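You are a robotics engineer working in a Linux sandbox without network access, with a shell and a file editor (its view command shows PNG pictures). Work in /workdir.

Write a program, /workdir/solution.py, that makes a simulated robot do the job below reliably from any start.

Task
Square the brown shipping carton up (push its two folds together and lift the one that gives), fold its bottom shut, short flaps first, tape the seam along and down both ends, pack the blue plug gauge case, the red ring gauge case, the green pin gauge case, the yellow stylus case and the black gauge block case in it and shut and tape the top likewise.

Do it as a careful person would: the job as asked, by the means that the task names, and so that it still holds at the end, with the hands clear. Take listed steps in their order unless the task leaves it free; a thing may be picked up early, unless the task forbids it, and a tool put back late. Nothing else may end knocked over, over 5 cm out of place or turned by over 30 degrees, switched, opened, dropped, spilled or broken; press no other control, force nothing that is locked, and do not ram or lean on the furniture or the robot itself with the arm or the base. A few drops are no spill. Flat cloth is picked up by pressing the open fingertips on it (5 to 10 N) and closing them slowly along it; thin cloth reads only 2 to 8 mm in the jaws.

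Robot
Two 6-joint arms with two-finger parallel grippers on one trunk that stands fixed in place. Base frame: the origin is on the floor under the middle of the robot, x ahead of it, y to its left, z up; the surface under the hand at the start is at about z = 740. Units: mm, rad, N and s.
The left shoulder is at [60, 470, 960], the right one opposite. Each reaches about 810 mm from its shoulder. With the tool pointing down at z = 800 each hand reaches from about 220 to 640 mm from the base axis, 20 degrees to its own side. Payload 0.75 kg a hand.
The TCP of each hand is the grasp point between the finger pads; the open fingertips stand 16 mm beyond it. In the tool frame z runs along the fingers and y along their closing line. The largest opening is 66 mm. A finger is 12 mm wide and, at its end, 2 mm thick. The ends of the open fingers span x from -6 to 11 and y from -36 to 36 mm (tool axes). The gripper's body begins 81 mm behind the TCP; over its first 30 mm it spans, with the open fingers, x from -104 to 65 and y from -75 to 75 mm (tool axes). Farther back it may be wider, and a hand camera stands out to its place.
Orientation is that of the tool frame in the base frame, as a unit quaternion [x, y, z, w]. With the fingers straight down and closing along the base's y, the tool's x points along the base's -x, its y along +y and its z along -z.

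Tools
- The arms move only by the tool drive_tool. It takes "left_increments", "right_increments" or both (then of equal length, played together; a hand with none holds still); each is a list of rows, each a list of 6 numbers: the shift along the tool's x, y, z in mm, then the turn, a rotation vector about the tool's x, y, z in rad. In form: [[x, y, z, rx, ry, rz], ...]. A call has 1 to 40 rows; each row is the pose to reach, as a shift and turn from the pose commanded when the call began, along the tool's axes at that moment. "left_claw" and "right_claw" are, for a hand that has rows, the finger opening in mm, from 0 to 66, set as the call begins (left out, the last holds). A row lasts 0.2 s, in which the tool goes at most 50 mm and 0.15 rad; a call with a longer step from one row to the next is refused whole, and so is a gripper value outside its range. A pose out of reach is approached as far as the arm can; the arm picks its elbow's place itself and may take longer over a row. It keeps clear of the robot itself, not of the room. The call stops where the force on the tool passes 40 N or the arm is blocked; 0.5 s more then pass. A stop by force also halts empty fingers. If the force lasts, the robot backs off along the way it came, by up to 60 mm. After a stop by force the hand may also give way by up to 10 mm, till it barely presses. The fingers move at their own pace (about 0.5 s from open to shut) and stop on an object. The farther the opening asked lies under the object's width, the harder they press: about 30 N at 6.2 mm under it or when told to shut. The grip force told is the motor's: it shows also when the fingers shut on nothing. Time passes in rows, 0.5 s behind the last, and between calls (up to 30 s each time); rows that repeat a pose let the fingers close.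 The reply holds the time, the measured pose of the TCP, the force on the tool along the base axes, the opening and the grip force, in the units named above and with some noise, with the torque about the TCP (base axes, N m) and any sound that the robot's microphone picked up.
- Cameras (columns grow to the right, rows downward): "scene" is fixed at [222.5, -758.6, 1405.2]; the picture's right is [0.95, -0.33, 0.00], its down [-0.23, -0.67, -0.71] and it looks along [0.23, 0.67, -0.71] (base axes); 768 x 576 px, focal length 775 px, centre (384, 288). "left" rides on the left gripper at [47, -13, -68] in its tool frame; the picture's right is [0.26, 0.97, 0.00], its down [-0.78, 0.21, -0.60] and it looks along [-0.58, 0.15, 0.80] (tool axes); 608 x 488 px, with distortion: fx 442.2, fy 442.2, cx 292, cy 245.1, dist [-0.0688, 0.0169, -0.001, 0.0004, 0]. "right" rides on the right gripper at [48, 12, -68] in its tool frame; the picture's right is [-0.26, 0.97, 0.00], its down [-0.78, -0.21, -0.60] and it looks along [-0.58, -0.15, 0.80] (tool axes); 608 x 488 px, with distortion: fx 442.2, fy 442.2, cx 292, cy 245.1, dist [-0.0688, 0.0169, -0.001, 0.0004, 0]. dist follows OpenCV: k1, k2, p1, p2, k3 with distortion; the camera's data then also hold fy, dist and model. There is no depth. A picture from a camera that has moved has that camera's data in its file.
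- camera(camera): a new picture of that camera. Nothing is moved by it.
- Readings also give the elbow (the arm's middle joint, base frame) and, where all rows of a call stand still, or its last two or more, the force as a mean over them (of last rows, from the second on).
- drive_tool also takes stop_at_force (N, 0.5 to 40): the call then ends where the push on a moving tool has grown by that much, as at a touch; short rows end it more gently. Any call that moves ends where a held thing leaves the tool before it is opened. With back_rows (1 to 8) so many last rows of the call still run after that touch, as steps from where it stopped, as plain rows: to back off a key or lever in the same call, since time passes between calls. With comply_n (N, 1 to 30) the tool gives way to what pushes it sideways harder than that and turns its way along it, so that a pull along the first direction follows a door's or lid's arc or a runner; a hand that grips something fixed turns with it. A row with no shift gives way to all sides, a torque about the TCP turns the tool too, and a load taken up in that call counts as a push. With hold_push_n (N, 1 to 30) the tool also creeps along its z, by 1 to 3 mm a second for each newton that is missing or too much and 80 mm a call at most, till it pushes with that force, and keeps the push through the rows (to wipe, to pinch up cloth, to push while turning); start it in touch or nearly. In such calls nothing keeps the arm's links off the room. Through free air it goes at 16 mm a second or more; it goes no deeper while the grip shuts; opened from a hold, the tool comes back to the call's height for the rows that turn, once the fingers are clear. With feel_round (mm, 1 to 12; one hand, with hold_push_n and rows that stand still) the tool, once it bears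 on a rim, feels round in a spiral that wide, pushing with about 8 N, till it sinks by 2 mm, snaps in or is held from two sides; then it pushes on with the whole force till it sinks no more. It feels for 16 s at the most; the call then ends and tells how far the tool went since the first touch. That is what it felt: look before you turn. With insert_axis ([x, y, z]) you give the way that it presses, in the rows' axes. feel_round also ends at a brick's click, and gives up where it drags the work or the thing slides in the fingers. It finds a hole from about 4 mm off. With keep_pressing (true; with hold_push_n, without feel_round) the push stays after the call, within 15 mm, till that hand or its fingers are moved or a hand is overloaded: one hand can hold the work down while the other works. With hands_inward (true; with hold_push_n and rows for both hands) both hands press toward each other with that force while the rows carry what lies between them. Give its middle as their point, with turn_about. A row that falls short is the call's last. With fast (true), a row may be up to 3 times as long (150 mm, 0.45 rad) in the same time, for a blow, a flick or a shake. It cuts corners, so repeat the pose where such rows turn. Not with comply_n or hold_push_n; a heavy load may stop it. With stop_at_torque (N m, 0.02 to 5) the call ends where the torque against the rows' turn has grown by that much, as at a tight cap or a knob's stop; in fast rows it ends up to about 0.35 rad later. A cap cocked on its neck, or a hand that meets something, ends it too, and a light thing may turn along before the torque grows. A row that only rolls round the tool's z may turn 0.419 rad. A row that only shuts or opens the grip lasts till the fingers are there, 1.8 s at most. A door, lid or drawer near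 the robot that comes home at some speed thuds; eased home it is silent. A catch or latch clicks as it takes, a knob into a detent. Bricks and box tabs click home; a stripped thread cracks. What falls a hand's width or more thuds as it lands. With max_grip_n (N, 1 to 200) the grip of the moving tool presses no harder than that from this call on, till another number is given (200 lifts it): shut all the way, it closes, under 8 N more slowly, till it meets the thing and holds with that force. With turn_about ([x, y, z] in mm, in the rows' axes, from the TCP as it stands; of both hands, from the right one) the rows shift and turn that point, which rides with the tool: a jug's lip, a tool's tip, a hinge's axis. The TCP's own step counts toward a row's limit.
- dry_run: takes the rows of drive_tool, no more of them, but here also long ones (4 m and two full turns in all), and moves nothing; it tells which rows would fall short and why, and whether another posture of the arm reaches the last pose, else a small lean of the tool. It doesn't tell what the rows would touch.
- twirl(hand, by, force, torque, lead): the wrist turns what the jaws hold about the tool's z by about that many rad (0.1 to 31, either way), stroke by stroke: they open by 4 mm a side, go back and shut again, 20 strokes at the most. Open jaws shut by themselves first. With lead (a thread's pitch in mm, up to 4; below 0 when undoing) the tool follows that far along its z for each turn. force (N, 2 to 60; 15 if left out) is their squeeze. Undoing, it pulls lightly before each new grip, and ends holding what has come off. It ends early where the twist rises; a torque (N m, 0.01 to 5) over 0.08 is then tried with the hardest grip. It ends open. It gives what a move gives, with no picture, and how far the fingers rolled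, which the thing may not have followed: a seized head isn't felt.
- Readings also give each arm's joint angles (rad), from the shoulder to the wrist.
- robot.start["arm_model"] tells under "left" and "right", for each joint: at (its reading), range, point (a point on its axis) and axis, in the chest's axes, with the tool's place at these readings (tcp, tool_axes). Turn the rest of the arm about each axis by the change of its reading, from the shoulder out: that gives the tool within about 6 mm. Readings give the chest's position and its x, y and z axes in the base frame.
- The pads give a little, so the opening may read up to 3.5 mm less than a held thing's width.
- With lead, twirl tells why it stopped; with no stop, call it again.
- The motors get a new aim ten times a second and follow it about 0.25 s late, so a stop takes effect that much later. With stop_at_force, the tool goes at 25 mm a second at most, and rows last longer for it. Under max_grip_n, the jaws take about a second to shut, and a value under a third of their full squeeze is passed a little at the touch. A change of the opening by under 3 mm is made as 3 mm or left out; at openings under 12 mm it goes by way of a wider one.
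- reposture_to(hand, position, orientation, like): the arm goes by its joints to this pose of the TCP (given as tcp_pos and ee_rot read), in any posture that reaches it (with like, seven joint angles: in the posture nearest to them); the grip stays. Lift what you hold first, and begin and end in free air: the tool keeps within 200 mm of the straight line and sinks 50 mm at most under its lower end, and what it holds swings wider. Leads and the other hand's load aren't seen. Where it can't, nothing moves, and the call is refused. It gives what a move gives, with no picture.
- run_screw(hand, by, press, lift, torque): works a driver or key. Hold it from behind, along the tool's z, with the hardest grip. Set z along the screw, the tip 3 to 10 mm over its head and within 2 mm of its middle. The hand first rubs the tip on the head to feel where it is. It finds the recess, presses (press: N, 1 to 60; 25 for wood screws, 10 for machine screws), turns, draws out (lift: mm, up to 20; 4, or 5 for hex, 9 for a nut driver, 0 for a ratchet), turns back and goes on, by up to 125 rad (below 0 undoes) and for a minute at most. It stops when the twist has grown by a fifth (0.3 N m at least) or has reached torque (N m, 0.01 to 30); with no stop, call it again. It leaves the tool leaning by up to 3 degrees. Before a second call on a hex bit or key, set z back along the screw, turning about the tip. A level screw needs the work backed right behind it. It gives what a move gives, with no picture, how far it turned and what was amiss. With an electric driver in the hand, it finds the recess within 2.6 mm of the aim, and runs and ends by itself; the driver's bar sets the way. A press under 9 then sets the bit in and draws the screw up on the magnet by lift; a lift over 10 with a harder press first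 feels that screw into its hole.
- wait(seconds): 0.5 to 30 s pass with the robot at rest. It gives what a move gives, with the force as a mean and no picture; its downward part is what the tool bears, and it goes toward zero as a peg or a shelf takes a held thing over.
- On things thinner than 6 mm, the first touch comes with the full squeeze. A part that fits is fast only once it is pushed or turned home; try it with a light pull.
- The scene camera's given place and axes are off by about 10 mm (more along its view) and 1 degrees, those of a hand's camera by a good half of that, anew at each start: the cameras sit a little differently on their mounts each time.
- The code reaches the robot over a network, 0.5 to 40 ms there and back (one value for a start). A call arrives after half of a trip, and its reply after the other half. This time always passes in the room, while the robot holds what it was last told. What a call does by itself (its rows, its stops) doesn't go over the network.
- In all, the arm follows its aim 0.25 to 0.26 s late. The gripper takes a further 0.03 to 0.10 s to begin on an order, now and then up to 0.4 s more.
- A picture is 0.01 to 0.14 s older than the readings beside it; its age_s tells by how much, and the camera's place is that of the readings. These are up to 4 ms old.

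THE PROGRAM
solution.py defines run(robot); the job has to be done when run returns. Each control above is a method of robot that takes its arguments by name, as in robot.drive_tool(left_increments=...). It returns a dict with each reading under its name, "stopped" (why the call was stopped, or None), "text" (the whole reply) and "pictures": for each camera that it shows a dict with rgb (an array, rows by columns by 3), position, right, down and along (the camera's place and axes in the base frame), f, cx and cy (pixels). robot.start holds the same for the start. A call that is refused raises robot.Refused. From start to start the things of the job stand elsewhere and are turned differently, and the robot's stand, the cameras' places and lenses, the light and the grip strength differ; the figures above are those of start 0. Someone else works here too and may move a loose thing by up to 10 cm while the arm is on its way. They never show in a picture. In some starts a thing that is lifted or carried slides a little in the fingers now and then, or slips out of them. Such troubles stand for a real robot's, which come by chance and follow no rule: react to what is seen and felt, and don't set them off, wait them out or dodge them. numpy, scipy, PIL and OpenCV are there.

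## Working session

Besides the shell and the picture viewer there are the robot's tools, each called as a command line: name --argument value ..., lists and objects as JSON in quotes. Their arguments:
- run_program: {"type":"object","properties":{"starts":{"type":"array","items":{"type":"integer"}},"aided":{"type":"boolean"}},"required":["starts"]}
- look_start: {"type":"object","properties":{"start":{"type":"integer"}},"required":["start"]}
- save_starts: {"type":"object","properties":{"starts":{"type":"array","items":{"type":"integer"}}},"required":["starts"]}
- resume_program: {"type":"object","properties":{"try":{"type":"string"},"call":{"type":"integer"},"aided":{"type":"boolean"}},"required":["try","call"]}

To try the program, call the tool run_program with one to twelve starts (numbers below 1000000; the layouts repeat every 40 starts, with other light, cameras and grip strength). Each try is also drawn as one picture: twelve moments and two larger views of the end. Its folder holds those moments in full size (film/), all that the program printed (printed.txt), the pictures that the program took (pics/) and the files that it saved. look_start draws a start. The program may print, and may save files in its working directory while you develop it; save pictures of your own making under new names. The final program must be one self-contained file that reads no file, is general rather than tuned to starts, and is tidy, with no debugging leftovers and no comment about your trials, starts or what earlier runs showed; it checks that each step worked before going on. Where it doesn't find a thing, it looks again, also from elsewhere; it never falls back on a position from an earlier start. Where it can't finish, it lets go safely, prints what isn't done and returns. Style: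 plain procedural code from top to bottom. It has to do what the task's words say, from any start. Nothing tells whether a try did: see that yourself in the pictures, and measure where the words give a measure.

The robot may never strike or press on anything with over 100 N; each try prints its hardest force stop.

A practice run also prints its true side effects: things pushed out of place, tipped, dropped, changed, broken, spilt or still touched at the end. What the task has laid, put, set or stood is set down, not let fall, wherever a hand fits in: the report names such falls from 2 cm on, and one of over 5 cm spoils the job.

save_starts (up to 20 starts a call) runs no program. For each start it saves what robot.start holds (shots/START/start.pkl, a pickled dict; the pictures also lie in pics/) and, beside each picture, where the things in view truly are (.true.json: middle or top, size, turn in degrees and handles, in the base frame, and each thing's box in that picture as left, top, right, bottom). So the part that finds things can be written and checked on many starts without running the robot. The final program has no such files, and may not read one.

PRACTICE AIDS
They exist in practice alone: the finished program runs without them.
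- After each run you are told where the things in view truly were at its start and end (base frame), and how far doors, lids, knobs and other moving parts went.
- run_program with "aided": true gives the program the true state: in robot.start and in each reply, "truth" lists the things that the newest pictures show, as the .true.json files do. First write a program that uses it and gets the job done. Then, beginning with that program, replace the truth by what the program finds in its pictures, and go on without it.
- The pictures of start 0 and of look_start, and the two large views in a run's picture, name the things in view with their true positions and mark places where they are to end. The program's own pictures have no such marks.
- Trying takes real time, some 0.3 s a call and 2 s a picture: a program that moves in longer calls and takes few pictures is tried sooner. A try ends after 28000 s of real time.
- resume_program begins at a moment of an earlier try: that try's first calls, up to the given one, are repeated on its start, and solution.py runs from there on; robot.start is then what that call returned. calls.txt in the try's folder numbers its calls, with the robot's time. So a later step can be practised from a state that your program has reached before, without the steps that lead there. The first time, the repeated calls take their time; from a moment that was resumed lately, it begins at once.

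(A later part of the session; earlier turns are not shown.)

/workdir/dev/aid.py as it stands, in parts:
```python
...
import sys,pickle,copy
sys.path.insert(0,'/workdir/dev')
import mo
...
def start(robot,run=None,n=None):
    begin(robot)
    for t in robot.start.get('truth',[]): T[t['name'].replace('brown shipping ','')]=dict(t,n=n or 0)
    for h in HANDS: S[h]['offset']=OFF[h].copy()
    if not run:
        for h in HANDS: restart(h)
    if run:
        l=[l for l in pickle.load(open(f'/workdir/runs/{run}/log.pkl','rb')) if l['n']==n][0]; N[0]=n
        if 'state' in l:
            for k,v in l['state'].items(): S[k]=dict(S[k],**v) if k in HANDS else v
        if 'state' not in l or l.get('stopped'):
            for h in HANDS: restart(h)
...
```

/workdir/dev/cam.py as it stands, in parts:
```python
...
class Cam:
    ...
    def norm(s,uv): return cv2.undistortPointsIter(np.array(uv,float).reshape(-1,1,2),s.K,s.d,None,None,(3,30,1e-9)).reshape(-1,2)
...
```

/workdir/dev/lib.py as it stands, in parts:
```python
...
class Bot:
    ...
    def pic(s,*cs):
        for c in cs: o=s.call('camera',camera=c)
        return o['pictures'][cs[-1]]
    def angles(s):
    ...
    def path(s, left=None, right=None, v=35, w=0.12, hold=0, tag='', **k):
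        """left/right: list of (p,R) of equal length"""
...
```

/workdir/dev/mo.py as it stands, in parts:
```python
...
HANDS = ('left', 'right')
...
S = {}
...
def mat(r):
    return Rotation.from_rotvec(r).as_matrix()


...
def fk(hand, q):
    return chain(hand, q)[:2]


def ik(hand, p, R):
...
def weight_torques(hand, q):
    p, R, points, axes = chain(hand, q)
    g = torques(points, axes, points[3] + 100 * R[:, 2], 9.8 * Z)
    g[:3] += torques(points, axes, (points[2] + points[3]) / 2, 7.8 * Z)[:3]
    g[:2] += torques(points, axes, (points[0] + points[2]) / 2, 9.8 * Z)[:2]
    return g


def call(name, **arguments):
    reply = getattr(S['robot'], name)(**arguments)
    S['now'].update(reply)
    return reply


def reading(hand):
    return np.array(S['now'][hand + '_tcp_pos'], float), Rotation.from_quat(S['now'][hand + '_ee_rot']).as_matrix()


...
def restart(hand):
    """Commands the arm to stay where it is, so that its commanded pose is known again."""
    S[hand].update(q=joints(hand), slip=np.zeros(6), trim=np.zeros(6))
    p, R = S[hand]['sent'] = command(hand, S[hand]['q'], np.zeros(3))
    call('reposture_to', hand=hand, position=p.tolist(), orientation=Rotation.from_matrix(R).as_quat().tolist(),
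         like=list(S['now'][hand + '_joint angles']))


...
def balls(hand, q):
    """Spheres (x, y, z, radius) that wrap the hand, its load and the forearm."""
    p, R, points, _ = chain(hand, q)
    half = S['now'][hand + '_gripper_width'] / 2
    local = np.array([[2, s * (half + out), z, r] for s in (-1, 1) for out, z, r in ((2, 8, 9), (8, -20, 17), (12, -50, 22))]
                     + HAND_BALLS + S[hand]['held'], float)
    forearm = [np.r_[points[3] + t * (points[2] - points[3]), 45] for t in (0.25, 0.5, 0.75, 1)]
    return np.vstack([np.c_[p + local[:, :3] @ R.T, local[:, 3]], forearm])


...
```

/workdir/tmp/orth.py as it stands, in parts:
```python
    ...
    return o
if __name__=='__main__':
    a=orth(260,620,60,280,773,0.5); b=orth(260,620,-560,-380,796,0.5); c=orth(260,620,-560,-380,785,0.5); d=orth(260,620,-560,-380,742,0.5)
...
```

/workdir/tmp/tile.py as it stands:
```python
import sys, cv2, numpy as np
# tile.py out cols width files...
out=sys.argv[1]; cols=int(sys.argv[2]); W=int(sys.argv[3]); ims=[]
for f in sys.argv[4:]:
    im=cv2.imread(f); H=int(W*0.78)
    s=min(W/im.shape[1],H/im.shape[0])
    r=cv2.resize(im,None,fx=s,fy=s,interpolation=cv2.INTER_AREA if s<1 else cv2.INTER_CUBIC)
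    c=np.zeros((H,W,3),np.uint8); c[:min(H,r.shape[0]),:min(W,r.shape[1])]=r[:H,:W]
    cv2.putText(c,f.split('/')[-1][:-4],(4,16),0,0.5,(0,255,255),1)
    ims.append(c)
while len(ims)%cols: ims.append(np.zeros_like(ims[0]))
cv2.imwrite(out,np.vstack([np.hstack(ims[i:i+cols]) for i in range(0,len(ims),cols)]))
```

run_program --starts '[13,27,9,7,22,15]' --aided true

```text
start 13: the program ran to its end; ended at 90 s after 50 calls; force stops 0; side effects: none; picture: runs/056_start13/film.png
truly, at the start (base frame, mm): blue plug gauge case middle [549.0, 111.0, 758.0], turned -92.0 degrees; brown shipping carton inside top [450.0, -184.0, 823.0], turned -120.0 degrees; red ring gauge case middle [566.0, 24.0, 759.0], turned -92.0 degrees; green pin gauge case middle [404.0, 30.0, 760.0], turned -92.0 degrees; yellow stylus case middle [422.0, 115.0, 757.0], turned -92.0 degrees; black gauge block case middle [484.0, 27.0, 758.0], turned -92.0 degrees; grey outgoing tray middle [485.0, 67.0, 748.0], turned -92.0 degrees; brown shipping carton back bottom flap middle [329.0, -299.0, 751.0], turned to 0.0 degrees (shut 90.0, open 0.0); brown shipping carton left bottom flap middle [430.0, -132.0, 748.0], turned to 0.0 degrees (shut 90.0, open 0.0); brown shipping carton front bottom flap middle [409.0, -160.0, 742.0], turned to 0.0 degrees (shut 90.0, open 0.0); brown shipping carton right bottom flap middle [315.0, -331.0, 745.0], turned to -0.0 degrees (shut 90.0, open 0.0); brown shipping carton back wall middle [409.0, -345.0, 751.0], turned to 178.0 degrees (shut 90.0, open 0.0); brown shipping carton left wall middle [506.0, -176.0, 748.0], turned to 2.0 degrees (shut 90.0, open 0.0); brown shipping carton right wall middle [391.0, -375.0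, 745.0], turned to 2.0 degrees (shut 90.0, open 0.0); brown shipping carton back top flap middle [488.0, -390.0, 751.0], turned to 0.0 degrees (shut 90.0, open 0.0); brown shipping carton front top flap middle [568.0, -252.0, 742.0], turned to 0.0 degrees (shut 90.0, open 0.0)
truly, at the end (base frame, mm): brown shipping carton middle [488.0, -206.0, 742.0], turned -120.0 degrees; blue plug gauge case middle [549.0, 111.0, 758.0], turned -92.0 degrees; brown shipping carton inside top [450.0, -184.0, 823.0], turned -120.0 degrees; red ring gauge case middle [566.0, 24.0, 759.0], turned -92.0 degrees; green pin gauge case middle [404.0, 30.0, 760.0], turned -92.0 degrees; yellow stylus case middle [422.0, 115.0, 757.0], turned -92.0 degrees; black gauge block case middle [484.0, 27.0, 758.0], turned -92.0 degrees; brown shipping carton right bottom flap middle [315.0, -331.0, 745.0], turned to -0.0 degrees (shut 90.0, open 0.0); brown shipping carton back bottom flap middle [329.0, -299.0, 751.0], turned to 0.0 degrees (shut 90.0, open 0.0); brown shipping carton right wall middle [391.0, -375.0, 745.0], turned to 2.0 degrees (shut 90.0, open 0.0); brown shipping carton back wall middle [409.0, -345.0, 751.0], turned to 178.0 degrees (shut 90.0, open 0.0); brown shipping carton right top flap middle [467.0, -419.0, 745.0], turned to -0.0 degrees (shut 90.0, open 0.0); brown shipping carton back top flap middle [488.0, -390.0, 751.0], turned to 0.0 degrees (shut 90.0, open 0.0)
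truly, parts that move: brown shipping carton back bottom flap turns from 90 (shut) to 0 (open) degrees: 0 at the start, 0 to 0 on the way, 0 at the end; brown shipping carton left bottom flap turns from 90 (shut) to 0 (open) degrees: 0 at the start, 0 to 0 on the way, 0 at the end; brown shipping carton front bottom flap turns from 90 (shut) to 0 (open) degrees: 0 at the start, 0 to 0 on the way, 0 at the end; brown shipping carton right bottom flap turns from 90 (shut) to 0 (open) degrees: -0 at the start, -0 to -0 on the way, -0 at the end; brown shipping carton back wall turns from 90 (shut) to 0 (open) degrees: 178 at the start, 178 to 178 on the way, 178 at the end; brown shipping carton left wall turns from 90 (shut) to 0 (open) degrees: 2 at the start, 2 to 2 on the way, 2 at the end; brown shipping carton right wall turns from 90 (shut) to 0 (open) degrees: 2 at the start, 2 to 2 on the way, 2 at the end; brown shipping carton back top flap turns from 90 (shut) to 0 (open) degrees: 0 at the start, 0 to 0 on the way, 0 at the end
([541.0, -576.0, 769.0], 4.0)

start 27: the program ran to its end; ended at 90 s after 50 calls; force stops 0; side effects: none; picture: runs/056_start27/film.png
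truly, at the start (base frame, mm): brown shipping carton middle [314.0, -8.0, 742.0], turned -113.0 degrees; blue plug gauge case middle [392.0, 306.0, 758.0], turned -90.0 degrees; brown shipping carton inside top [273.0, 9.0, 823.0], turned -113.0 degrees; red ring gauge case middle [412.0, 220.0, 759.0], turned -90.0 degrees; green pin gauge case middle [250.0, 220.0, 760.0], turned -90.0 degrees; yellow stylus case middle [265.0, 306.0, 757.0], turned -90.0 degrees; black gauge block case middle [330.0, 220.0, 758.0], turned -90.0 degrees; grey outgoing tray middle [330.0, 260.0, 748.0], turned -90.0 degrees; brown shipping carton left wall middle [327.0, 24.0, 748.0], turned to 2.0 degrees (shut 90.0, open 0.0); brown shipping carton left bottom flap middle [247.0, 58.0, 748.0], turned to 0.0 degrees (shut 90.0, open 0.0); brown shipping carton front bottom flap middle [229.0, 27.0, 742.0], turned to 0.0 degrees (shut 90.0, open 0.0); brown shipping carton left top flap middle [408.0, -10.0, 748.0], turned to 0.0 degrees (shut 90.0, open 0.0); brown shipping carton front top flap middle [398.0, -44.0, 742.0], turned to 0.0 degrees (shut 90.0, open 0.0); brown shipping carton back wall middle [251.0, -156.0, 751.0], turned to 178.0 degrees (shut 90.0, open 0.0); brown shipping carton back bottom flap middle [167.0, -120.0, 751.0], turned to 0.0 degrees (shut 90.0, open 0.0); brown shipping carton back top flap middle [335.0, -191.0, 751.0], turned to 0.0 degrees (shut 90.0, open 0.0)
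truly, at the end (base frame, mm): brown shipping carton middle [314.0, -8.0, 742.0], turned -113.0 degrees; blue plug gauge case middle [392.0, 306.0, 758.0], turned -90.0 degrees; brown shipping carton inside top [273.0, 9.0, 823.0], turned -113.0 degrees; red ring gauge case middle [412.0, 220.0, 759.0], turned -90.0 degrees; green pin gauge case middle [250.0, 220.0, 760.0], turned -90.0 degrees; yellow stylus case middle [265.0, 306.0, 757.0], turned -90.0 degrees; black gauge block case middle [330.0, 220.0, 758.0], turned -90.0 degrees; red tape gun middle [345.0, -332.0, 769.0], turned -9.0 degrees; grey outgoing tray middle [330.0, 260.0, 748.0], turned -90.0 degrees; brown shipping carton right top flap middle [318.0, -222.0, 745.0], turned to -0.0 degrees (shut 90.0, open 0.0); yellow polishing cloth middle [301.0, -633.0, 759.0], its own corners [[245.0, -635.0, 741.0], [300.0, -715.0, 741.0], [351.0, -712.0, 745.0], [290.0, -494.0, 741.0]], 27% lying open; brown shipping carton back top flap middle [335.0, -191.0, 751.0], turned to 0.0 degrees (shut 90.0, open 0.0); brown shipping carton right wall middle [237.0, -188.0, 745.0], turned to 2.0 degrees (shut 90.0, open 0.0); brown shipping carton back wall middle [251.0, -156.0, 751.0], turned to 178.0 degrees (shut 90.0, open 0.0)
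truly, parts that move: brown shipping carton left wall turns from 90 (shut) to 0 (open) degrees: 2 at the start, 2 to 2 on the way, 2 at the end; brown shipping carton left bottom flap turns from 90 (shut) to 0 (open) degrees: 0 at the start, 0 to 0 on the way, 0 at the end; brown shipping carton front bottom flap turns from 90 (shut) to 0 (open) degrees: 0 at the start, 0 to 0 on the way, 0 at the end; brown shipping carton left top flap turns from 90 (shut) to 0 (open) degrees: 0 at the start, 0 to 0 on the way, 0 at the end; brown shipping carton front top flap turns from 90 (shut) to 0 (open) degrees: 0 at the start, 0 to 0 on the way, 0 at the end; brown shipping carton back wall turns from 90 (shut) to 0 (open) degrees: 178 at the start, 178 to 178 on the way, 178 at the end; brown shipping carton back bottom flap turns from 90 (shut) to 0 (open) degrees: 0 at the start, 0 to 0 on the way, 0 at the end; brown shipping carton back top flap turns from 90 (shut) to 0 (open) degrees: 0 at the start, 0 to 0 on the way, 0 at the end
([345.0, -332.0, 769.0], -9.0)

start 9: the program ran to its end; ended at 90 s after 50 calls; force stops 0; side effects: none; picture: runs/056_start9/film.png
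truly, at the start (base frame, mm): brown shipping carton middle [477.0, -90.0, 742.0], turned -110.0 degrees; blue plug gauge case middle [356.0, 278.0, 758.0], turned -4.0 degrees; brown shipping carton inside top [436.0, -74.0, 823.0], turned -110.0 degrees; red ring gauge case middle [443.0, 292.0, 759.0], turned -4.0 degrees; green pin gauge case middle [433.0, 130.0, 760.0], turned -4.0 degrees; yellow stylus case middle [348.0, 151.0, 757.0], turned -4.0 degrees; black gauge block case middle [438.0, 210.0, 758.0], turned -4.0 degrees; grey outgoing tray middle [398.0, 213.0, 748.0], turned -4.0 degrees; brown shipping carton back bottom flap middle [337.0, -209.0, 751.0], turned to 0.0 degrees (shut 90.0, open 0.0); brown shipping carton front bottom flap middle [392.0, -58.0, 742.0], turned to 0.0 degrees (shut 90.0, open 0.0); brown shipping carton left bottom flap middle [407.0, -27.0, 748.0], turned to 0.0 degrees (shut 90.0, open 0.0); brown shipping carton right bottom flap middle [329.0, -243.0, 745.0], turned to -0.0 degrees (shut 90.0, open 0.0); brown shipping carton back wall middle [423.0, -240.0, 751.0], turned to 178.0 degrees (shut 90.0, open 0.0); brown shipping carton left wall middle [489.0, -57.0, 748.0], turned to 2.0 degrees (shut 90.0, open 0.0); brown shipping carton right wall middle [411.0, -273.0, 745.0], turned to 2.0 degrees (shut 90.0, open 0.0); brown shipping carton back top flap middle [509.0, -271.0, 751.0], turned to 0.0 degrees (shut 90.0, open 0.0)
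truly, at the end (base frame, mm): brown shipping carton middle [477.0, -90.0, 742.0], turned -110.0 degrees; blue plug gauge case middle [356.0, 278.0, 758.0], turned -4.0 degrees; brown shipping carton inside top [436.0, -74.0, 823.0], turned -110.0 degrees; red ring gauge case middle [443.0, 292.0, 759.0], turned -4.0 degrees; green pin gauge case middle [433.0, 130.0, 760.0], turned -4.0 degrees; yellow stylus case middle [348.0, 151.0, 757.0], turned -4.0 degrees; black gauge block case middle [438.0, 210.0, 758.0], turned -4.0 degrees; brown shipping carton right bottom flap middle [329.0, -243.0, 745.0], turned to -0.0 degrees (shut 90.0, open 0.0); brown shipping carton back bottom flap middle [337.0, -209.0, 751.0], turned to 0.0 degrees (shut 90.0, open 0.0); brown shipping carton right wall middle [411.0, -273.0, 745.0], turned to 2.0 degrees (shut 90.0, open 0.0); brown shipping carton back wall middle [423.0, -240.0, 751.0], turned to 178.0 degrees (shut 90.0, open 0.0); grey outgoing tray middle [398.0, 213.0, 748.0], turned -4.0 degrees; brown shipping carton right top flap middle [493.0, -303.0, 745.0], turned to -0.0 degrees (shut 90.0, open 0.0); brown shipping carton back top flap middle [509.0, -271.0, 751.0], turned to 0.0 degrees (shut 90.0, open 0.0)
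truly, parts that move: brown shipping carton back bottom flap turns from 90 (shut) to 0 (open) degrees: 0 at the start, 0 to 0 on the way, 0 at the end; brown shipping carton front bottom flap turns from 90 (shut) to 0 (open) degrees: 0 at the start, 0 to 0 on the way, 0 at the end; brown shipping carton left bottom flap turns from 90 (shut) to 0 (open) degrees: 0 at the start, 0 to 0 on the way, 0 at the end; brown shipping carton right bottom flap turns from 90 (shut) to 0 (open) degrees: -0 at the start, -0 to -0 on the way, -0 at the end; brown shipping carton back wall turns from 90 (shut) to 0 (open) degrees: 178 at the start, 178 to 178 on the way, 178 at the end; brown shipping carton left wall turns from 90 (shut) to 0 (open) degrees: 2 at the start, 2 to 2 on the way, 2 at the end; brown shipping carton right wall turns from 90 (shut) to 0 (open) degrees: 2 at the start, 2 to 2 on the way, 2 at the end; brown shipping carton back top flap turns from 90 (shut) to 0 (open) degrees: 0 at the start, 0 to 0 on the way, 0 at the end
([545.0, -434.0, 769.0], -4.0)

start 7: the program ran to its end; ended at 90 s after 50 calls; force stops 0; side effects: none; picture: runs/056_start7/film.png
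truly, at the start (base frame, mm): brown shipping carton middle [500.0, -200.0, 742.0], turned -80.0 degrees; blue plug gauge case middle [583.0, 113.0, 758.0], turned -85.0 degrees; brown shipping carton inside top [456.0, -208.0, 823.0], turned -80.0 degrees; red ring gauge case middle [610.0, 29.0, 759.0], turned -85.0 degrees; green pin gauge case middle [449.0, 16.0, 760.0], turned -85.0 degrees; yellow stylus case middle [457.0, 102.0, 757.0], turned -85.0 degrees; black gauge block case middle [529.0, 22.0, 758.0], turned -85.0 degrees; brown shipping carton left bottom flap middle [407.0, -181.0, 748.0], turned to 0.0 degrees (shut 90.0, open 0.0); grey outgoing tray middle [525.0, 62.0, 748.0], turned -85.0 degrees; brown shipping carton front bottom flap middle [410.0, -216.0, 742.0], turned to 0.0 degrees (shut 90.0, open 0.0); brown shipping carton left wall middle [493.0, -165.0, 748.0], turned to 2.0 degrees (shut 90.0, open 0.0); brown shipping carton back bottom flap middle [439.0, -374.0, 751.0], turned to 0.0 degrees (shut 90.0, open 0.0); brown shipping carton left top flap middle [579.0, -150.0, 748.0], turned to 0.0 degrees (shut 90.0, open 0.0); brown shipping carton right bottom flap middle [449.0, -408.0, 745.0], turned to -0.0 degrees (shut 90.0, open 0.0); brown shipping carton front top flap middle [590.0, -183.0, 742.0], turned to 0.0 degrees (shut 90.0, open 0.0); brown shipping carton back wall middle [529.0, -357.0, 751.0], turned to 178.0 degrees (shut 90.0, open 0.0)
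truly, at the end (base frame, mm): brown shipping carton middle [500.0, -200.0, 742.0], turned -80.0 degrees; blue plug gauge case middle [583.0, 113.0, 758.0], turned -85.0 degrees; brown shipping carton inside top [456.0, -208.0, 823.0], turned -80.0 degrees; red ring gauge case middle [610.0, 29.0, 759.0], turned -85.0 degrees; green pin gauge case middle [449.0, 16.0, 760.0], turned -85.0 degrees; yellow stylus case middle [457.0, 102.0, 757.0], turned -85.0 degrees; black gauge block case middle [529.0, 22.0, 758.0], turned -85.0 degrees; brown shipping carton back bottom flap middle [439.0, -374.0, 751.0], turned to 0.0 degrees (shut 90.0, open 0.0); brown shipping carton right bottom flap middle [449.0, -408.0, 745.0], turned to -0.0 degrees (shut 90.0, open 0.0); brown shipping carton front bottom flap middle [410.0, -216.0, 742.0], turned to 0.0 degrees (shut 90.0, open 0.0); brown shipping carton left bottom flap middle [407.0, -181.0, 748.0], turned to 0.0 degrees (shut 90.0, open 0.0); brown shipping carton back wall middle [529.0, -357.0, 751.0], turned to 178.0 degrees (shut 90.0, open 0.0); red tape gun middle [497.0, -550.0, 769.0], turned -4.0 degrees
truly, parts that move: brown shipping carton left bottom flap turns from 90 (shut) to 0 (open) degrees: 0 at the start, 0 to 0 on the way, 0 at the end; brown shipping carton front bottom flap turns from 90 (shut) to 0 (open) degrees: 0 at the start, 0 to 0 on the way, 0 at the end; brown shipping carton left wall turns from 90 (shut) to 0 (open) degrees: 2 at the start, 2 to 2 on the way, 2 at the end; brown shipping carton back bottom flap turns from 90 (shut) to 0 (open) degrees: 0 at the start, 0 to 0 on the way, 0 at the end; brown shipping carton left top flap turns from 90 (shut) to 0 (open) degrees: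 0 at the start, 0 to 0 on the way, 0 at the end; brown shipping carton right bottom flap turns from 90 (shut) to 0 (open) degrees: -0 at the start, -0 to -0 on the way, -0 at the end; brown shipping carton front top flap turns from 90 (shut) to 0 (open) degrees: 0 at the start, 0 to 0 on the way, 0 at the end; brown shipping carton back wall turns from 90 (shut) to 0 (open) degrees: 178 at the start, 178 to 178 on the way, 178 at the end
([497.0, -550.0, 769.0], -4.0)

start 22: the program ran to its end; ended at 90 s after 50 calls; force stops 0; side effects: none; picture: runs/056_start22/film.png
truly, at the start (base frame, mm): brown shipping carton middle [456.0, -132.0, 742.0], turned -72.0 degrees; blue plug gauge case middle [499.0, 233.0, 758.0], turned -4.0 degrees; brown shipping carton inside top [414.0, -146.0, 823.0], turned -72.0 degrees; red ring gauge case middle [586.0, 247.0, 759.0], turned -4.0 degrees; green pin gauge case middle [576.0, 86.0, 760.0], turned -4.0 degrees; yellow stylus case middle [491.0, 106.0, 757.0], turned -4.0 degrees; black gauge block case middle [581.0, 165.0, 758.0], turned -4.0 degrees; brown shipping carton left bottom flap middle [362.0, -126.0, 748.0], turned to 0.0 degrees (shut 90.0, open 0.0); brown shipping carton front bottom flap middle [370.0, -160.0, 742.0], turned to 0.0 degrees (shut 90.0, open 0.0); brown shipping carton left wall middle [445.0, -98.0, 748.0], turned to 2.0 degrees (shut 90.0, open 0.0); brown shipping carton left top flap middle [528.0, -71.0, 748.0], turned to 0.0 degrees (shut 90.0, open 0.0); brown shipping carton front top flap middle [543.0, -103.0, 742.0], turned to 0.0 degrees (shut 90.0, open 0.0); brown shipping carton back bottom flap middle [420.0, -312.0, 751.0], turned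 to 0.0 degrees (shut 90.0, open 0.0); brown shipping carton back wall middle [507.0, -283.0, 751.0], turned to 178.0 degrees (shut 90.0, open 0.0); brown shipping carton back top flap middle [593.0, -255.0, 751.0], turned to 0.0 degrees (shut 90.0, open 0.0); grey outgoing tray middle [541.0, 168.0, 748.0], turned -4.0 degrees
truly, at the end (base frame, mm): brown shipping carton middle [456.0, -132.0, 742.0], turned -72.0 degrees; blue plug gauge case middle [499.0, 233.0, 758.0], turned -4.0 degrees; brown shipping carton inside top [414.0, -146.0, 823.0], turned -72.0 degrees; red ring gauge case middle [586.0, 247.0, 759.0], turned -4.0 degrees; green pin gauge case middle [576.0, 86.0, 760.0], turned -4.0 degrees; yellow stylus case middle [491.0, 106.0, 757.0], turned -4.0 degrees; black gauge block case middle [581.0, 165.0, 758.0], turned -4.0 degrees; brown shipping carton back bottom flap middle [420.0, -312.0, 751.0], turned to 0.0 degrees (shut 90.0, open 0.0); red tape gun middle [493.0, -475.0, 769.0], turned 14.0 degrees; brown shipping carton front bottom flap middle [370.0, -160.0, 742.0], turned to 0.0 degrees (shut 90.0, open 0.0); brown shipping carton back wall middle [507.0, -283.0, 751.0], turned to 178.0 degrees (shut 90.0, open 0.0)
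truly, parts that move: brown shipping carton left bottom flap turns from 90 (shut) to 0 (open) degrees: 0 at the start, 0 to 0 on the way, 0 at the end; brown shipping carton front bottom flap turns from 90 (shut) to 0 (open) degrees: 0 at the start, 0 to 0 on the way, 0 at the end; brown shipping carton left wall turns from 90 (shut) to 0 (open) degrees: 2 at the start, 2 to 2 on the way, 2 at the end; brown shipping carton left top flap turns from 90 (shut) to 0 (open) degrees: 0 at the start, 0 to 0 on the way, 0 at the end; brown shipping carton front top flap turns from 90 (shut) to 0 (open) degrees: 0 at the start, 0 to 0 on the way, 0 at the end; brown shipping carton back bottom flap turns from 90 (shut) to 0 (open) degrees: 0 at the start, 0 to 0 on the way, 0 at the end; brown shipping carton back wall turns from 90 (shut) to 0 (open) degrees: 178 at the start, 178 to 178 on the way, 178 at the end; brown shipping carton back top flap turns from 90 (shut) to 0 (open) degrees: 0 at the start, 0 to 0 on the way, 0 at the end
([493.0, -475.0, 769.0], 14.0)

start 15: the program ran to its end; ended at 91 s after 50 calls; force stops 0; side effects: none; picture: runs/056_start15/film.png
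truly, at the start (base frame, mm): brown shipping carton middle [429.0, -239.0, 742.0], turned -101.0 degrees; blue plug gauge case middle [420.0, 14.0, 758.0], turned -178.0 degrees; brown shipping carton inside top [385.0, -230.0, 823.0], turned -101.0 degrees; red ring gauge case middle [334.0, -10.0, 759.0], turned -178.0 degrees; green pin gauge case middle [328.0, 152.0, 760.0], turned -178.0 degrees; yellow stylus case middle [414.0, 141.0, 757.0], turned -178.0 degrees; black gauge block case middle [331.0, 72.0, 758.0], turned -178.0 degrees; brown shipping carton back wall middle [398.0, -396.0, 751.0], turned to 178.0 degrees (shut 90.0, open 0.0); brown shipping carton back top flap middle [488.0, -413.0, 751.0], turned to 0.0 degrees (shut 90.0, open 0.0); brown shipping carton right wall middle [392.0, -430.0, 745.0], turned to 2.0 degrees (shut 90.0, open 0.0); brown shipping carton back bottom flap middle [309.0, -378.0, 751.0], turned to 0.0 degrees (shut 90.0, open 0.0); brown shipping carton right bottom flap middle [306.0, -414.0, 745.0], turned to -0.0 degrees (shut 90.0, open 0.0); brown shipping carton front top flap middle [518.0, -256.0, 742.0], turned to 0.0 degrees (shut 90.0, open 0.0); brown shipping carton left wall middle [435.0, -204.0, 748.0], turned to 2.0 degrees (shut 90.0, open 0.0); brown shipping carton left top flap middle [521.0, -221.0, 748.0], turned to 0.0 degrees (shut 90.0, open 0.0); grey outgoing tray middle [371.0, 74.0, 748.0], turned -178.0 degrees
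truly, at the end (base frame, mm): brown shipping carton middle [429.0, -239.0, 742.0], turned -101.0 degrees; blue plug gauge case middle [420.0, 14.0, 758.0], turned -178.0 degrees; brown shipping carton inside top [385.0, -230.0, 823.0], turned -101.0 degrees; red ring gauge case middle [334.0, -10.0, 759.0], turned -178.0 degrees; green pin gauge case middle [328.0, 152.0, 760.0], turned -178.0 degrees; yellow stylus case middle [414.0, 141.0, 757.0], turned -178.0 degrees; black gauge block case middle [331.0, 72.0, 758.0], turned -178.0 degrees; brown shipping carton back bottom flap middle [309.0, -378.0, 751.0], turned to 0.0 degrees (shut 90.0, open 0.0); brown shipping carton right bottom flap middle [306.0, -414.0, 745.0], turned to -0.0 degrees (shut 90.0, open 0.0); brown shipping carton back wall middle [398.0, -396.0, 751.0], turned to 178.0 degrees (shut 90.0, open 0.0); brown shipping carton right wall middle [392.0, -430.0, 745.0], turned to 2.0 degrees (shut 90.0, open 0.0); brown shipping carton front bottom flap middle [339.0, -221.0, 742.0], turned to 0.0 degrees (shut 90.0, open 0.0); brown shipping carton left bottom flap middle [349.0, -188.0, 748.0], turned to 0.0 degrees (shut 90.0, open 0.0); brown shipping carton back top flap middle [488.0, -413.0, 751.0], turned to 0.0 degrees (shut 90.0, open 0.0); brown shipping carton left wall middle [435.0, -204.0, 748.0], turned to 2.0 degrees (shut 90.0, open 0.0); red tape gun middle [441.0, -610.0, 769.0], turned -2.0 degrees
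truly, parts that move: brown shipping carton back wall turns from 90 (shut) to 0 (open) degrees: 178 at the start, 178 to 178 on the way, 178 at the end; brown shipping carton back top flap turns from 90 (shut) to 0 (open) degrees: 0 at the start, 0 to 0 on the way, 0 at the end; brown shipping carton right wall turns from 90 (shut) to 0 (open) degrees: 2 at the start, 2 to 2 on the way, 2 at the end; brown shipping carton back bottom flap turns from 90 (shut) to 0 (open) degrees: 0 at the start, 0 to 0 on the way, 0 at the end; brown shipping carton right bottom flap turns from 90 (shut) to 0 (open) degrees: -0 at the start, -0 to -0 on the way, -0 at the end; brown shipping carton front top flap turns from 90 (shut) to 0 (open) degrees: 0 at the start, 0 to 0 on the way, 0 at the end; brown shipping carton left wall turns from 90 (shut) to 0 (open) degrees: 2 at the start, 2 to 2 on the way, 2 at the end; brown shipping carton left top flap turns from 90 (shut) to 0 (open) degrees: 0 at the start, 0 to 0 on the way, 0 at the end
([441.0, -610.0, 769.0], -2.0)
```

```bash
cd /workdir; ls -d runs/* | tail -6; du -sh runs; df -h . | tail -1
```

```text
runs/056_start13
runs/056_start15
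runs/056_start22
runs/056_start27
runs/056_start7
runs/056_start9
1.0G	runs
/dev/vda        252G  2.9G   79G   4% /
```

```bash
cd /workdir; cat > dev/see.py <<'E'
import cv2
from scipy.optimize import least_squares
from mo import *

TABLE = 740.


def snap(hand):
    picture = call('camera', camera=hand)['pictures'][hand]
    p, R = reading(hand)
    axes = Rotation.from_matrix(np.column_stack([picture['right'], picture['down'], picture['along']])).as_matrix()
    view = dict(hand=hand, rgb=picture['rgb'], q=ik(hand, p, R), mount=(R.T @ (picture['position'] - p), R.T @ axes),
                K=np.array([[picture['f'], 0, picture['cx']], [0, picture['fy'], picture['cy']], [0, 0, 1]]), dist=np.array(picture['dist']))
    return aim(view, S[hand]['errors'])


def aim(view, errors):
    """Gives a view its true place, from the errors of the joint readings (6) and of the camera's mount (3 + 3)."""
    p, R = fk(view['hand'], view['q'] + errors[:6])
    view['eye'], view['axes'] = p + R @ (view['mount'][0] + errors[6:9]), R @ view['mount'][1] @ mat(errors[9:12])
    return view


def project(view, points):
    c = (np.asarray(points) - view['eye']) @ view['axes']
    n = c[..., :2] / np.maximum(c[..., 2:], 1)
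    r = np.minimum((n * n).sum(axis=-1, keepdims=True), 2)
    k1, k2, p1, p2, _ = view['dist']
    n = n * (1 + r * (k1 + r * k2) + 2 * (n @ [p2, p1])[..., None]) + r * [p2, p1]
    return n * np.diag(view['K'])[:2] + view['K'][:2, 2]


def sample(view, image, points):
    pixels = project(view, points).astype(np.float32)
    return cv2.remap(image, pixels[..., 0], pixels[..., 1], cv2.INTER_LINEAR)


def grid(low, high, step, z):
    x, y = np.meshgrid(np.arange(low[0], high[0], step), np.arange(low[1], high[1], step), indexing='ij')
    return np.dstack([x, y, np.full_like(x, z)])


def features(view):
    """Distinct spots of a picture as seen from above: their places on the table, rays in the camera's axes, and looks."""
    middle = view['eye'] + view['axes'][:, 2] * (TABLE - view['eye'][2]) / view['axes'][2, 2]
    points = grid(middle - 330, middle + 330, 0.7, TABLE + 5)
    grey = cv2.GaussianBlur(cv2.cvtColor(view['rgb'], cv2.COLOR_RGB2GRAY), (0, 0), 0.6)
    inside = cv2.erode(sample(view, S[view['hand']]['clear'], points), np.ones((9, 9)))
    spots, looks = cv2.SIFT_create(1500, contrastThreshold=0.012).detectAndCompute(sample(view, grey, points), inside)
    places = points[0, 0] + np.array([[s.pt[1], s.pt[0], 0] for s in spots]) * 0.7
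    rays = (places - view['eye']) @ view['axes']
    return places, rays / np.linalg.norm(rays, axis=1, keepdims=True), looks


def tracks(views):
    """Spots that were found again in three or more views: for each sighting its view, its spot and its ray."""
    found = [features(v) for v in views]
    first = np.cumsum([0] + [len(f[0]) for f in found])
    links = []
    for i, (places, _, looks) in enumerate(found):
        for j in range(i):
            pairs = np.array([(a.queryIdx, a.trainIdx) for a, b in cv2.BFMatcher().knnMatch(looks, found[j][2], k=2)
                              if a.distance < 0.75 * b.distance and np.linalg.norm(places[a.queryIdx] - found[j][0][a.trainIdx]) < 130])
            if len(pairs) >= 12:
                good = cv2.findHomography(places[pairs[:, 0], :2], found[j][0][pairs[:, 1], :2], cv2.RANSAC, 4.0)[1].ravel() > 0
                if good.sum() >= 10:
                    links += list(pairs[good] + first[[i, j]])
    spot = connected_components(coo_matrix((np.ones(len(links)), np.transpose(links)), shape=(first[-1],) * 2))[1]
    keep = np.bincount(spot)[spot] >= 3
    return (np.repeat(np.arange(len(views)), np.diff(first))[keep], np.unique(spot[keep], return_inverse=True)[1],
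            np.vstack([f[1] for f in found])[keep])


def triangulate(views, seen, spot, rays):
    eyes = np.array([v['eye'] for v in views])[seen]
    rays = np.einsum('nij,nj->ni', np.array([v['axes'] for v in views])[seen], rays)
    across = np.eye(3) - rays[:, :, None] * rays[:, None]
    gather = coo_matrix((np.ones(len(spot)), (spot, np.arange(len(spot))))).tocsr()
    points = np.linalg.solve((gather @ across.reshape(-1, 9)).reshape(-1, 3, 3) + 1e-9 * np.eye(3),
                             (gather @ np.einsum('nij,nj->ni', across, eyes))[..., None])[..., 0]
    d = points[spot] - eyes
    return points, np.cross(rays, d) / np.linalg.norm(d, axis=1, keepdims=True) * views[0]['K'][0, 0]
from scipy.sparse import coo_matrix
from scipy.sparse.csgraph import connected_components
E
cat > dev/off.py <<'E'
"""offline access to logged pictures"""
import sys,pickle; sys.path.insert(0,'/workdir/dev')
import mo,see
from see import *
np.set_printoptions(precision=2,suppress=True,linewidth=200)
def load(run,errors=None):
    L=pickle.load(open(f'/workdir/runs/{run}/log.pkl','rb')); V=[]; T={}
    S.update(now={},things={},left=dict(errors=np.zeros(12),held=[]),right=dict(errors=np.zeros(12),held=[]))
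    for l in L:
        S['now'].update(l)
        for t in l.get('truth',[]): T[t['name'].replace('brown shipping ','')]=t
        for c in l.get('pictures',{}):
            if c!='scene':
                see.call=lambda *a,**k:l
                v=snap(c); v.update(n=l['n'],truth=dict(T),now=l.get('truth'),width=S['now'][c+'_gripper_width']); V.append(v)
    return V,T
def masks(V):
    for h in HANDS:
        S[h]['clear']=cv2.erode(np.uint8(np.sort([v['rgb'].max(axis=2) for v in V if v['hand']==h],axis=0)[-2]>90)*255,np.ones((7,7)))
E
cat > tmp/tr.py <<'E'
import sys,time; sys.path.insert(0,'/workdir/dev')
from off import *
for run in sys.argv[1:]:
    V,T=load(run); masks(V); t=time.time()
    tr=tracks(V); print(run,time.time()-t,tr[1].max(),np.bincount(tr[0]))
    pickle.dump(tr,open(f'/workdir/tmp/tr_{run}.pkl','wb'))
E
python3 tmp/tr.py 056_start{13,27,9,7,22,15}; python3 tmp/tile.py tmp/a.png 5 380 $(ls runs/056_start13/pics/*_{left,right}.png | grep -v 000_)
```

```text
056_start13 5.346385717391968 397 [150  37 132  12 118  14 177  18   2  21 109  54 132  97  90 149  97 165  38 119]
056_start27 4.876172780990601 355 [120  68  91   9 112  53 128  56   0  66  78 122 192   0 158   9  69 122   0 111]
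056_start9 5.162583112716675 390 [167  39  94   3  69  77 151  69   3  71 140  52 159  23  38 174  61 184   6 138]
056_start7 5.360861301422119 233 [113  22  88   0 114   0 109   0   0  30  57  16  87   0  67  56  79  63  45]
056_start22 5.189879417419434 486 [250   8 142  30 118  52 195  84  45  61 133   0 180  19 159 194  88 177  27  52]
056_start15 5.548156499862671 567 [121 130 165   6 201  44 227  38   6  58 180 108 197 159 188 175 157 206 124  93]
```

View /workdir/tmp/a.png

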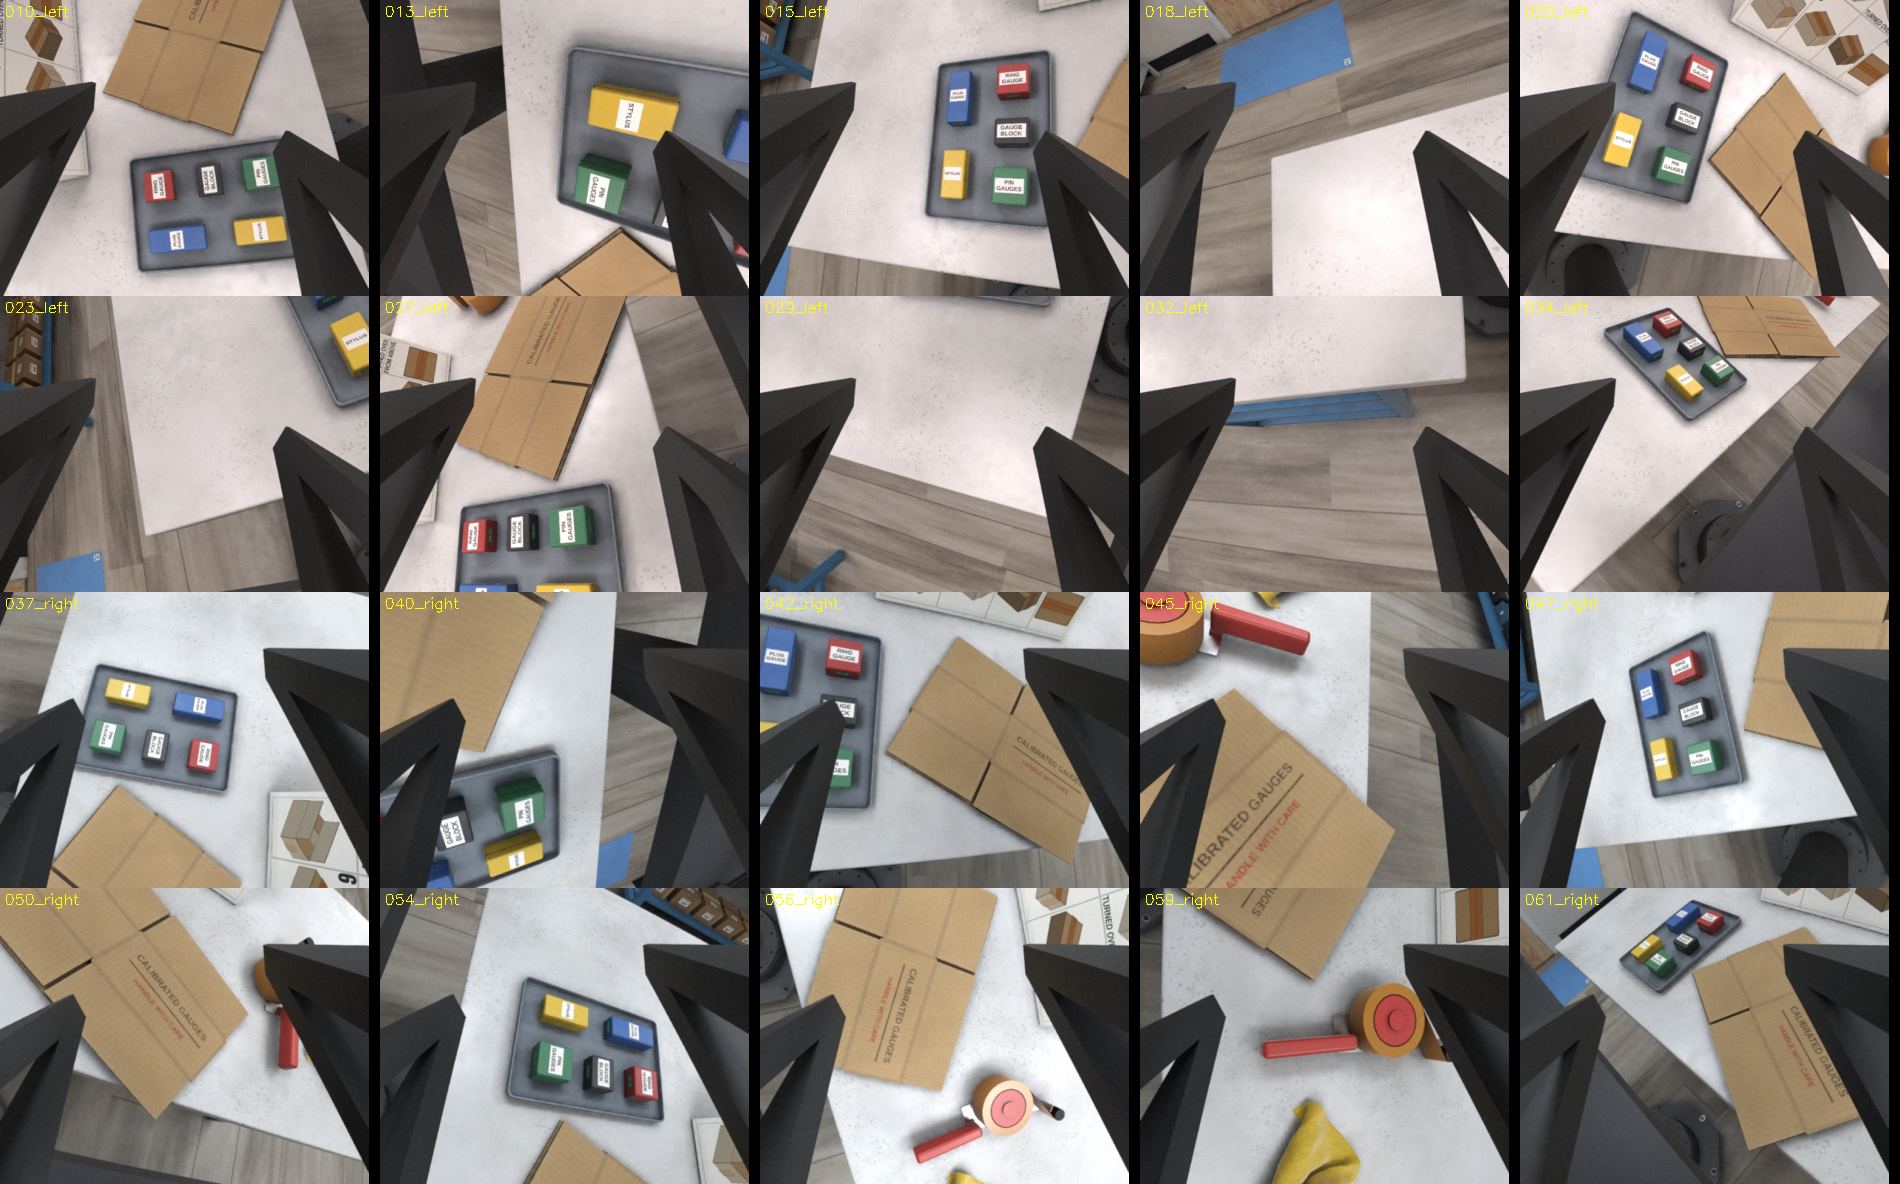

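```bash
cd /workdir; cat > tmp/fit.py <<'E'
import sys,time; sys.path.insert(0,'/workdir/dev')
from off import *
SP=np.array([.03]*6+[6]*3+[.01]*3)
def fit(V,tr,extra=None):
    seen,spot,rays=tr; ne=0 if extra is None else 5
    sp=np.r_[SP,[.01]*ne]; x=np.zeros(2*len(sp))
    def setx(x):
        E=x.reshape(2,-1)*sp
        for v in V:
            e=E[HANDS.index(v['hand'])].copy()
            if ne: e[1:6]+=e[12:]*extra(v)[1:]
            aim(v,e)
        return E
    def res(x,w):
        setx(x); return np.r_[(triangulate(V,seen,spot,rays)[1]*w[:,None]).ravel(),x*2]
    for s in (30,10,4,2,1,1):
        setx(x); e=np.linalg.norm(triangulate(V,seen,spot,rays)[1],axis=1); m=np.zeros(spot.max()+1); np.maximum.at(m,spot,e)
        w=1/np.sqrt(1+(m[spot]/s)**4)
        x=least_squares(res,x,args=(w,),max_nfev=3).x
    E=setx(x); P,r=triangulate(V,seen,spot,rays); e=np.linalg.norm(r,axis=1); m=np.zeros(spot.max()+1); np.maximum.at(m,spot,e)
    return E,P,e,m
if __name__=='__main__':
  for run in sys.argv[1:]:
    V,T=load(run); tr=pickle.load(open(f'/workdir/tmp/tr_{run}.pkl','rb'))
    for name,ex in (('const',None),('grav',lambda v:weight_torques(v['hand'],v['q'])/[1,8,5,1,1,1]),('sign',lambda v:np.tanh(weight_torques(v['hand'],v['q'])/0.05))):
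        t=time.time(); E,P,e,m=fit(V,tr,ex); ok=m<2
        z=P[ok,2]; zt=z[(z<744)&(z>733)]
        print(run,name,'med %.2f ok %.2f'%(np.median(e),ok.mean()),'table',len(zt),np.percentile(zt,[10,50,90]) if len(zt) else '','t%.0f'%(time.time()-t))
        for h in E: print('    ',np.degrees(h[:6]),h[6:9].round(1),np.degrees(h[9:12]),np.degrees(h[12:]))
E
python3 tmp/fit.py 056_start{13,27,9,7,22,15}
```

```text
056_start13 const med 0.29 ok 0.97 table 21 [739.94 740.47 741.03] t1
     [ 0.66 -0.13 -0.36 -2.85 -1.94  0.58] [ 0.4 -3.2  5.4] [-0.4  -0.51 -0.45] []
     [ 0.51 -0.46  0.16 -0.96 -3.44  1.33] [-7.5  1.9  0.2] [ 0.35 -0.63 -0.32] []
056_start13 grav med 0.22 ok 0.97 table 21 [740.03 740.27 740.63] t3
     [ 0.64 -0.08 -0.44 -2.85 -1.95  0.53] [ 0.4 -2.9  5.5] [-0.34 -0.52 -0.45] [ 0.05 -0.14 -0.08  0.03  0.  ]
     [ 0.48 -0.41  0.13 -0.94 -3.44  1.36] [-7.   2.3  0.1] [ 0.36 -0.66 -0.33] [ 0.04 -0.07 -0.15  0.03  0.  ]
056_start13 sign med 0.23 ok 0.97 table 21 [740.7  741.31 741.98] t3
     [ 0.59 -0.26 -0.3  -2.83 -1.92  0.55] [ 0.8 -3.4  5.1] [-0.43 -0.49 -0.43] [-0.08  0.03  0.01  0.04 -0.  ]
     [ 0.48 -0.37  0.12 -0.94 -3.43  1.29] [-6.3  2.6 -0.2] [ 0.23 -0.69 -0.35] [ 0.08 -0.01  0.01  0.05  0.  ]
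056_start27 const med 0.46 ok 0.72 table 29 [734.3  735.54 737.96] t1
     [-2.37  0.27 -0.09  5.58  0.19  1.92] [ 5.6 -6.6 -6.7] [0.42 0.41 0.09] []
     [-1.2   0.4  -0.09  3.73 -1.39 -2.54] [ 3.9 -1.2  3. ] [-0.17 -0.17 -0.47] []
056_start27 grav med 0.37 ok 0.93 table 41 [739.77 740.53 742.13] t3
     [-2.34 -0.8   0.31  5.62  0.3   1.91] [ 4.1 -4.8 -9.5] [ 0.5   0.19 -0.09] [-0.84  0.28  0.49  0.38 -0.  ]
     [-1.06 -0.19  1.    3.69 -1.27 -2.65] [ 4.  -2.7 -0.1] [-0.23 -0.07 -0.4 ] [-0.39  1.14  0.54  0.34  0.  ]
056_start27 sign med 0.42 ok 0.76 table 29 [733.94 735.96 737.42] t3
     [-2.35 -0.74  0.16  5.61  0.24  2.02] [ 6.  -6.4 -6.2] [0.4  0.33 0.01] [-0.67 -0.02 -0.09  0.01 -0.  ]
     [-1.06  0.22  0.08  3.71 -1.37 -2.46] [3.9 0.2 3.5] [-0.15 -0.25 -0.52] [ 0.05 -0.01 -0.12 -0.06  0.  ]
056_start9 const med 0.27 ok 0.97 table 23 [738.25 739.23 740.35] t1
     [ 1.51  0.37 -0.64 -2.36 -1.02 -1.32] [ 2.8  5.9 -7.3] [0.64 0.29 0.37] []
     [-0.43 -0.1   0.11 -0.48  1.02 -1.5 ] [-1.2  4.3 -3.4] [-0.23  0.18 -0.12] []
056_start9 grav med 0.23 ok 0.97 table 24 [737.18 737.99 738.41] t3
     [ 1.5   0.7  -0.51 -2.34 -1.01 -1.28] [ 3.   5.4 -7.3] [0.67 0.31 0.36] [ 0.2   0.24 -0.16 -0.13 -0.  ]
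     [-0.41  0.19 -0.06 -0.49  1.02 -1.52] [-0.9  4.1 -3.4] [-0.21  0.22 -0.09] [ 0.13 -0.1  -0.07  0.    0.  ]
056_start9 sign med 0.24 ok 0.97 table 23 [738.36 739.25 740.31] t3
     [ 1.48  0.65 -0.63 -2.34 -1.01 -1.38] [ 2.9  5.9 -7.9] [0.66 0.3  0.36] [0.2  0.07 0.01 0.02 0.  ]
     [-0.45 -0.04  0.07 -0.49  1.03 -1.55] [-0.8  3.9 -3.6] [-0.24  0.21 -0.11] [ 0.03 -0.01  0.01  0.02  0.  ]
056_start7 const med 0.30 ok 0.92 table 0  t1
     [ 0.45  0.05 -0.55 -3.42  3.97 -3.21] [-2.8 -0.7 -9.7] [-0.31 -0.01  0.47] []
     [-0.86 -0.91  0.41  3.29  0.6   2.61] [-6.8  4.9  1.1] [0.22 0.16 0.43] []
056_start7 grav med 0.26 ok 0.96 table 0  t3
     [ 0.59 -0.21 -0.32 -3.22  4.04 -2.96] [-2.8 -1.5 -9.4] [-0.24  0.02  0.46] [ 0.06  0.07 -0.26  0.03 -0.  ]
     [-0.78 -1.12  0.57  3.27  0.74  2.57] [-5.1  5.9 -2.7] [0.03 0.18 0.41] [-0.54  0.17  0.41  0.27  0.  ]
056_start7 sign med 0.29 ok 0.95 table 0  t3
     [ 0.49  0.27 -0.68 -3.49  4.   -3.14] [ -1.8  -1.7 -10.2] [-0.52  0.01  0.49] [-0.05  0.08  0.11 -0.   -0.  ]
     [-0.84 -0.67  0.25  3.27  0.61  2.54] [-5.7  4.6  1. ] [0.06 0.22 0.47] [ 0.07 -0.03  0.08  0.01  0.  ]
056_start22 const med 0.32 ok 0.96 table 110 [738.78 739.86 740.71] t1
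     [ 0.45  0.1   0.11 -1.85 -0.8  -0.5 ] [-6.3 -1.8  5.2] [-0.32 -0.32 -0.11] []
     [ 0.24 -0.02  0.07 -0.72 -1.05 -1.02] [ 0.6  2.  -7.4] [-0.37 -0.07 -0.21] []
056_start22 grav med 0.26 ok 0.96 table 109 [739.34 740.79 741.73] t3
     [ 0.51 -0.01  0.63 -1.85 -0.79 -0.44] [-6.4 -1.8  4.7] [-0.31 -0.35 -0.14] [-0.09  0.56  0.03 -0.01 -0.  ]
     [ 0.3  -0.33  0.64 -0.73 -1.06 -1.02] [ 0.2  1.7 -7.7] [-0.31 -0.06 -0.19] [-0.19  0.51 -0.02 -0.09  0.  ]
056_start22 sign med 0.30 ok 0.96 table 110 [739.26 740.08 740.78] t3
     [ 0.45  0.27  0.01 -1.88 -0.8  -0.53] [-5.8 -2.2  5. ] [-0.44 -0.3  -0.09] [ 0.06 -0.    0.09  0.02 -0.  ]
     [ 0.2   0.02  0.05 -0.71 -1.05 -1.02] [ 0.7  2.2 -7.5] [-0.37 -0.1  -0.22] [ 0.06 -0.01 -0.    0.01  0.  ]
056_start15 const med 0.32 ok 0.95 table 125 [741.15 741.92 742.68] t1
     [ 0.15 -0.34 -0.01 -0.09 -2.01 -0.81] [-2.   3.5 -3.9] [-0.09  0.2   0.25] []
     [ 0.75  0.1  -0.22 -2.97 -0.98  2.23] [  3.5  -6.6 -12.8] [-0.04 -0.22  0.09] []
056_start15 grav med 0.27 ok 0.96 table 113 [741.31 743.1  743.77] t3
     [ 0.11 -0.6   0.15 -0.09 -1.98 -0.89] [-1.6  3.8 -4.5] [-0.15  0.17  0.23] [-0.2   0.09  0.1   0.15 -0.  ]
     [ 0.82  0.16 -0.2  -2.98 -0.98  2.16] [  3.7  -6.7 -12.7] [-0.1  -0.23  0.13] [ 0.07  0.11  0.11 -0.01  0.  ]
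056_start15 sign med 0.25 ok 0.95 table 125 [740.23 741.97 742.45] t3
     [ 0.13 -0.35 -0.07 -0.08 -1.99 -0.81] [-1.9  3.4 -3.9] [-0.15  0.23  0.26] [-0.11  0.01  0.04  0.02  0.  ]
     [ 0.77  0.14 -0.26 -3.   -1.    2.15] [  3.5  -6.6 -12.4] [-0.12 -0.25  0.13] [-0.06  0.03  0.07 -0.01  0.  ]
```

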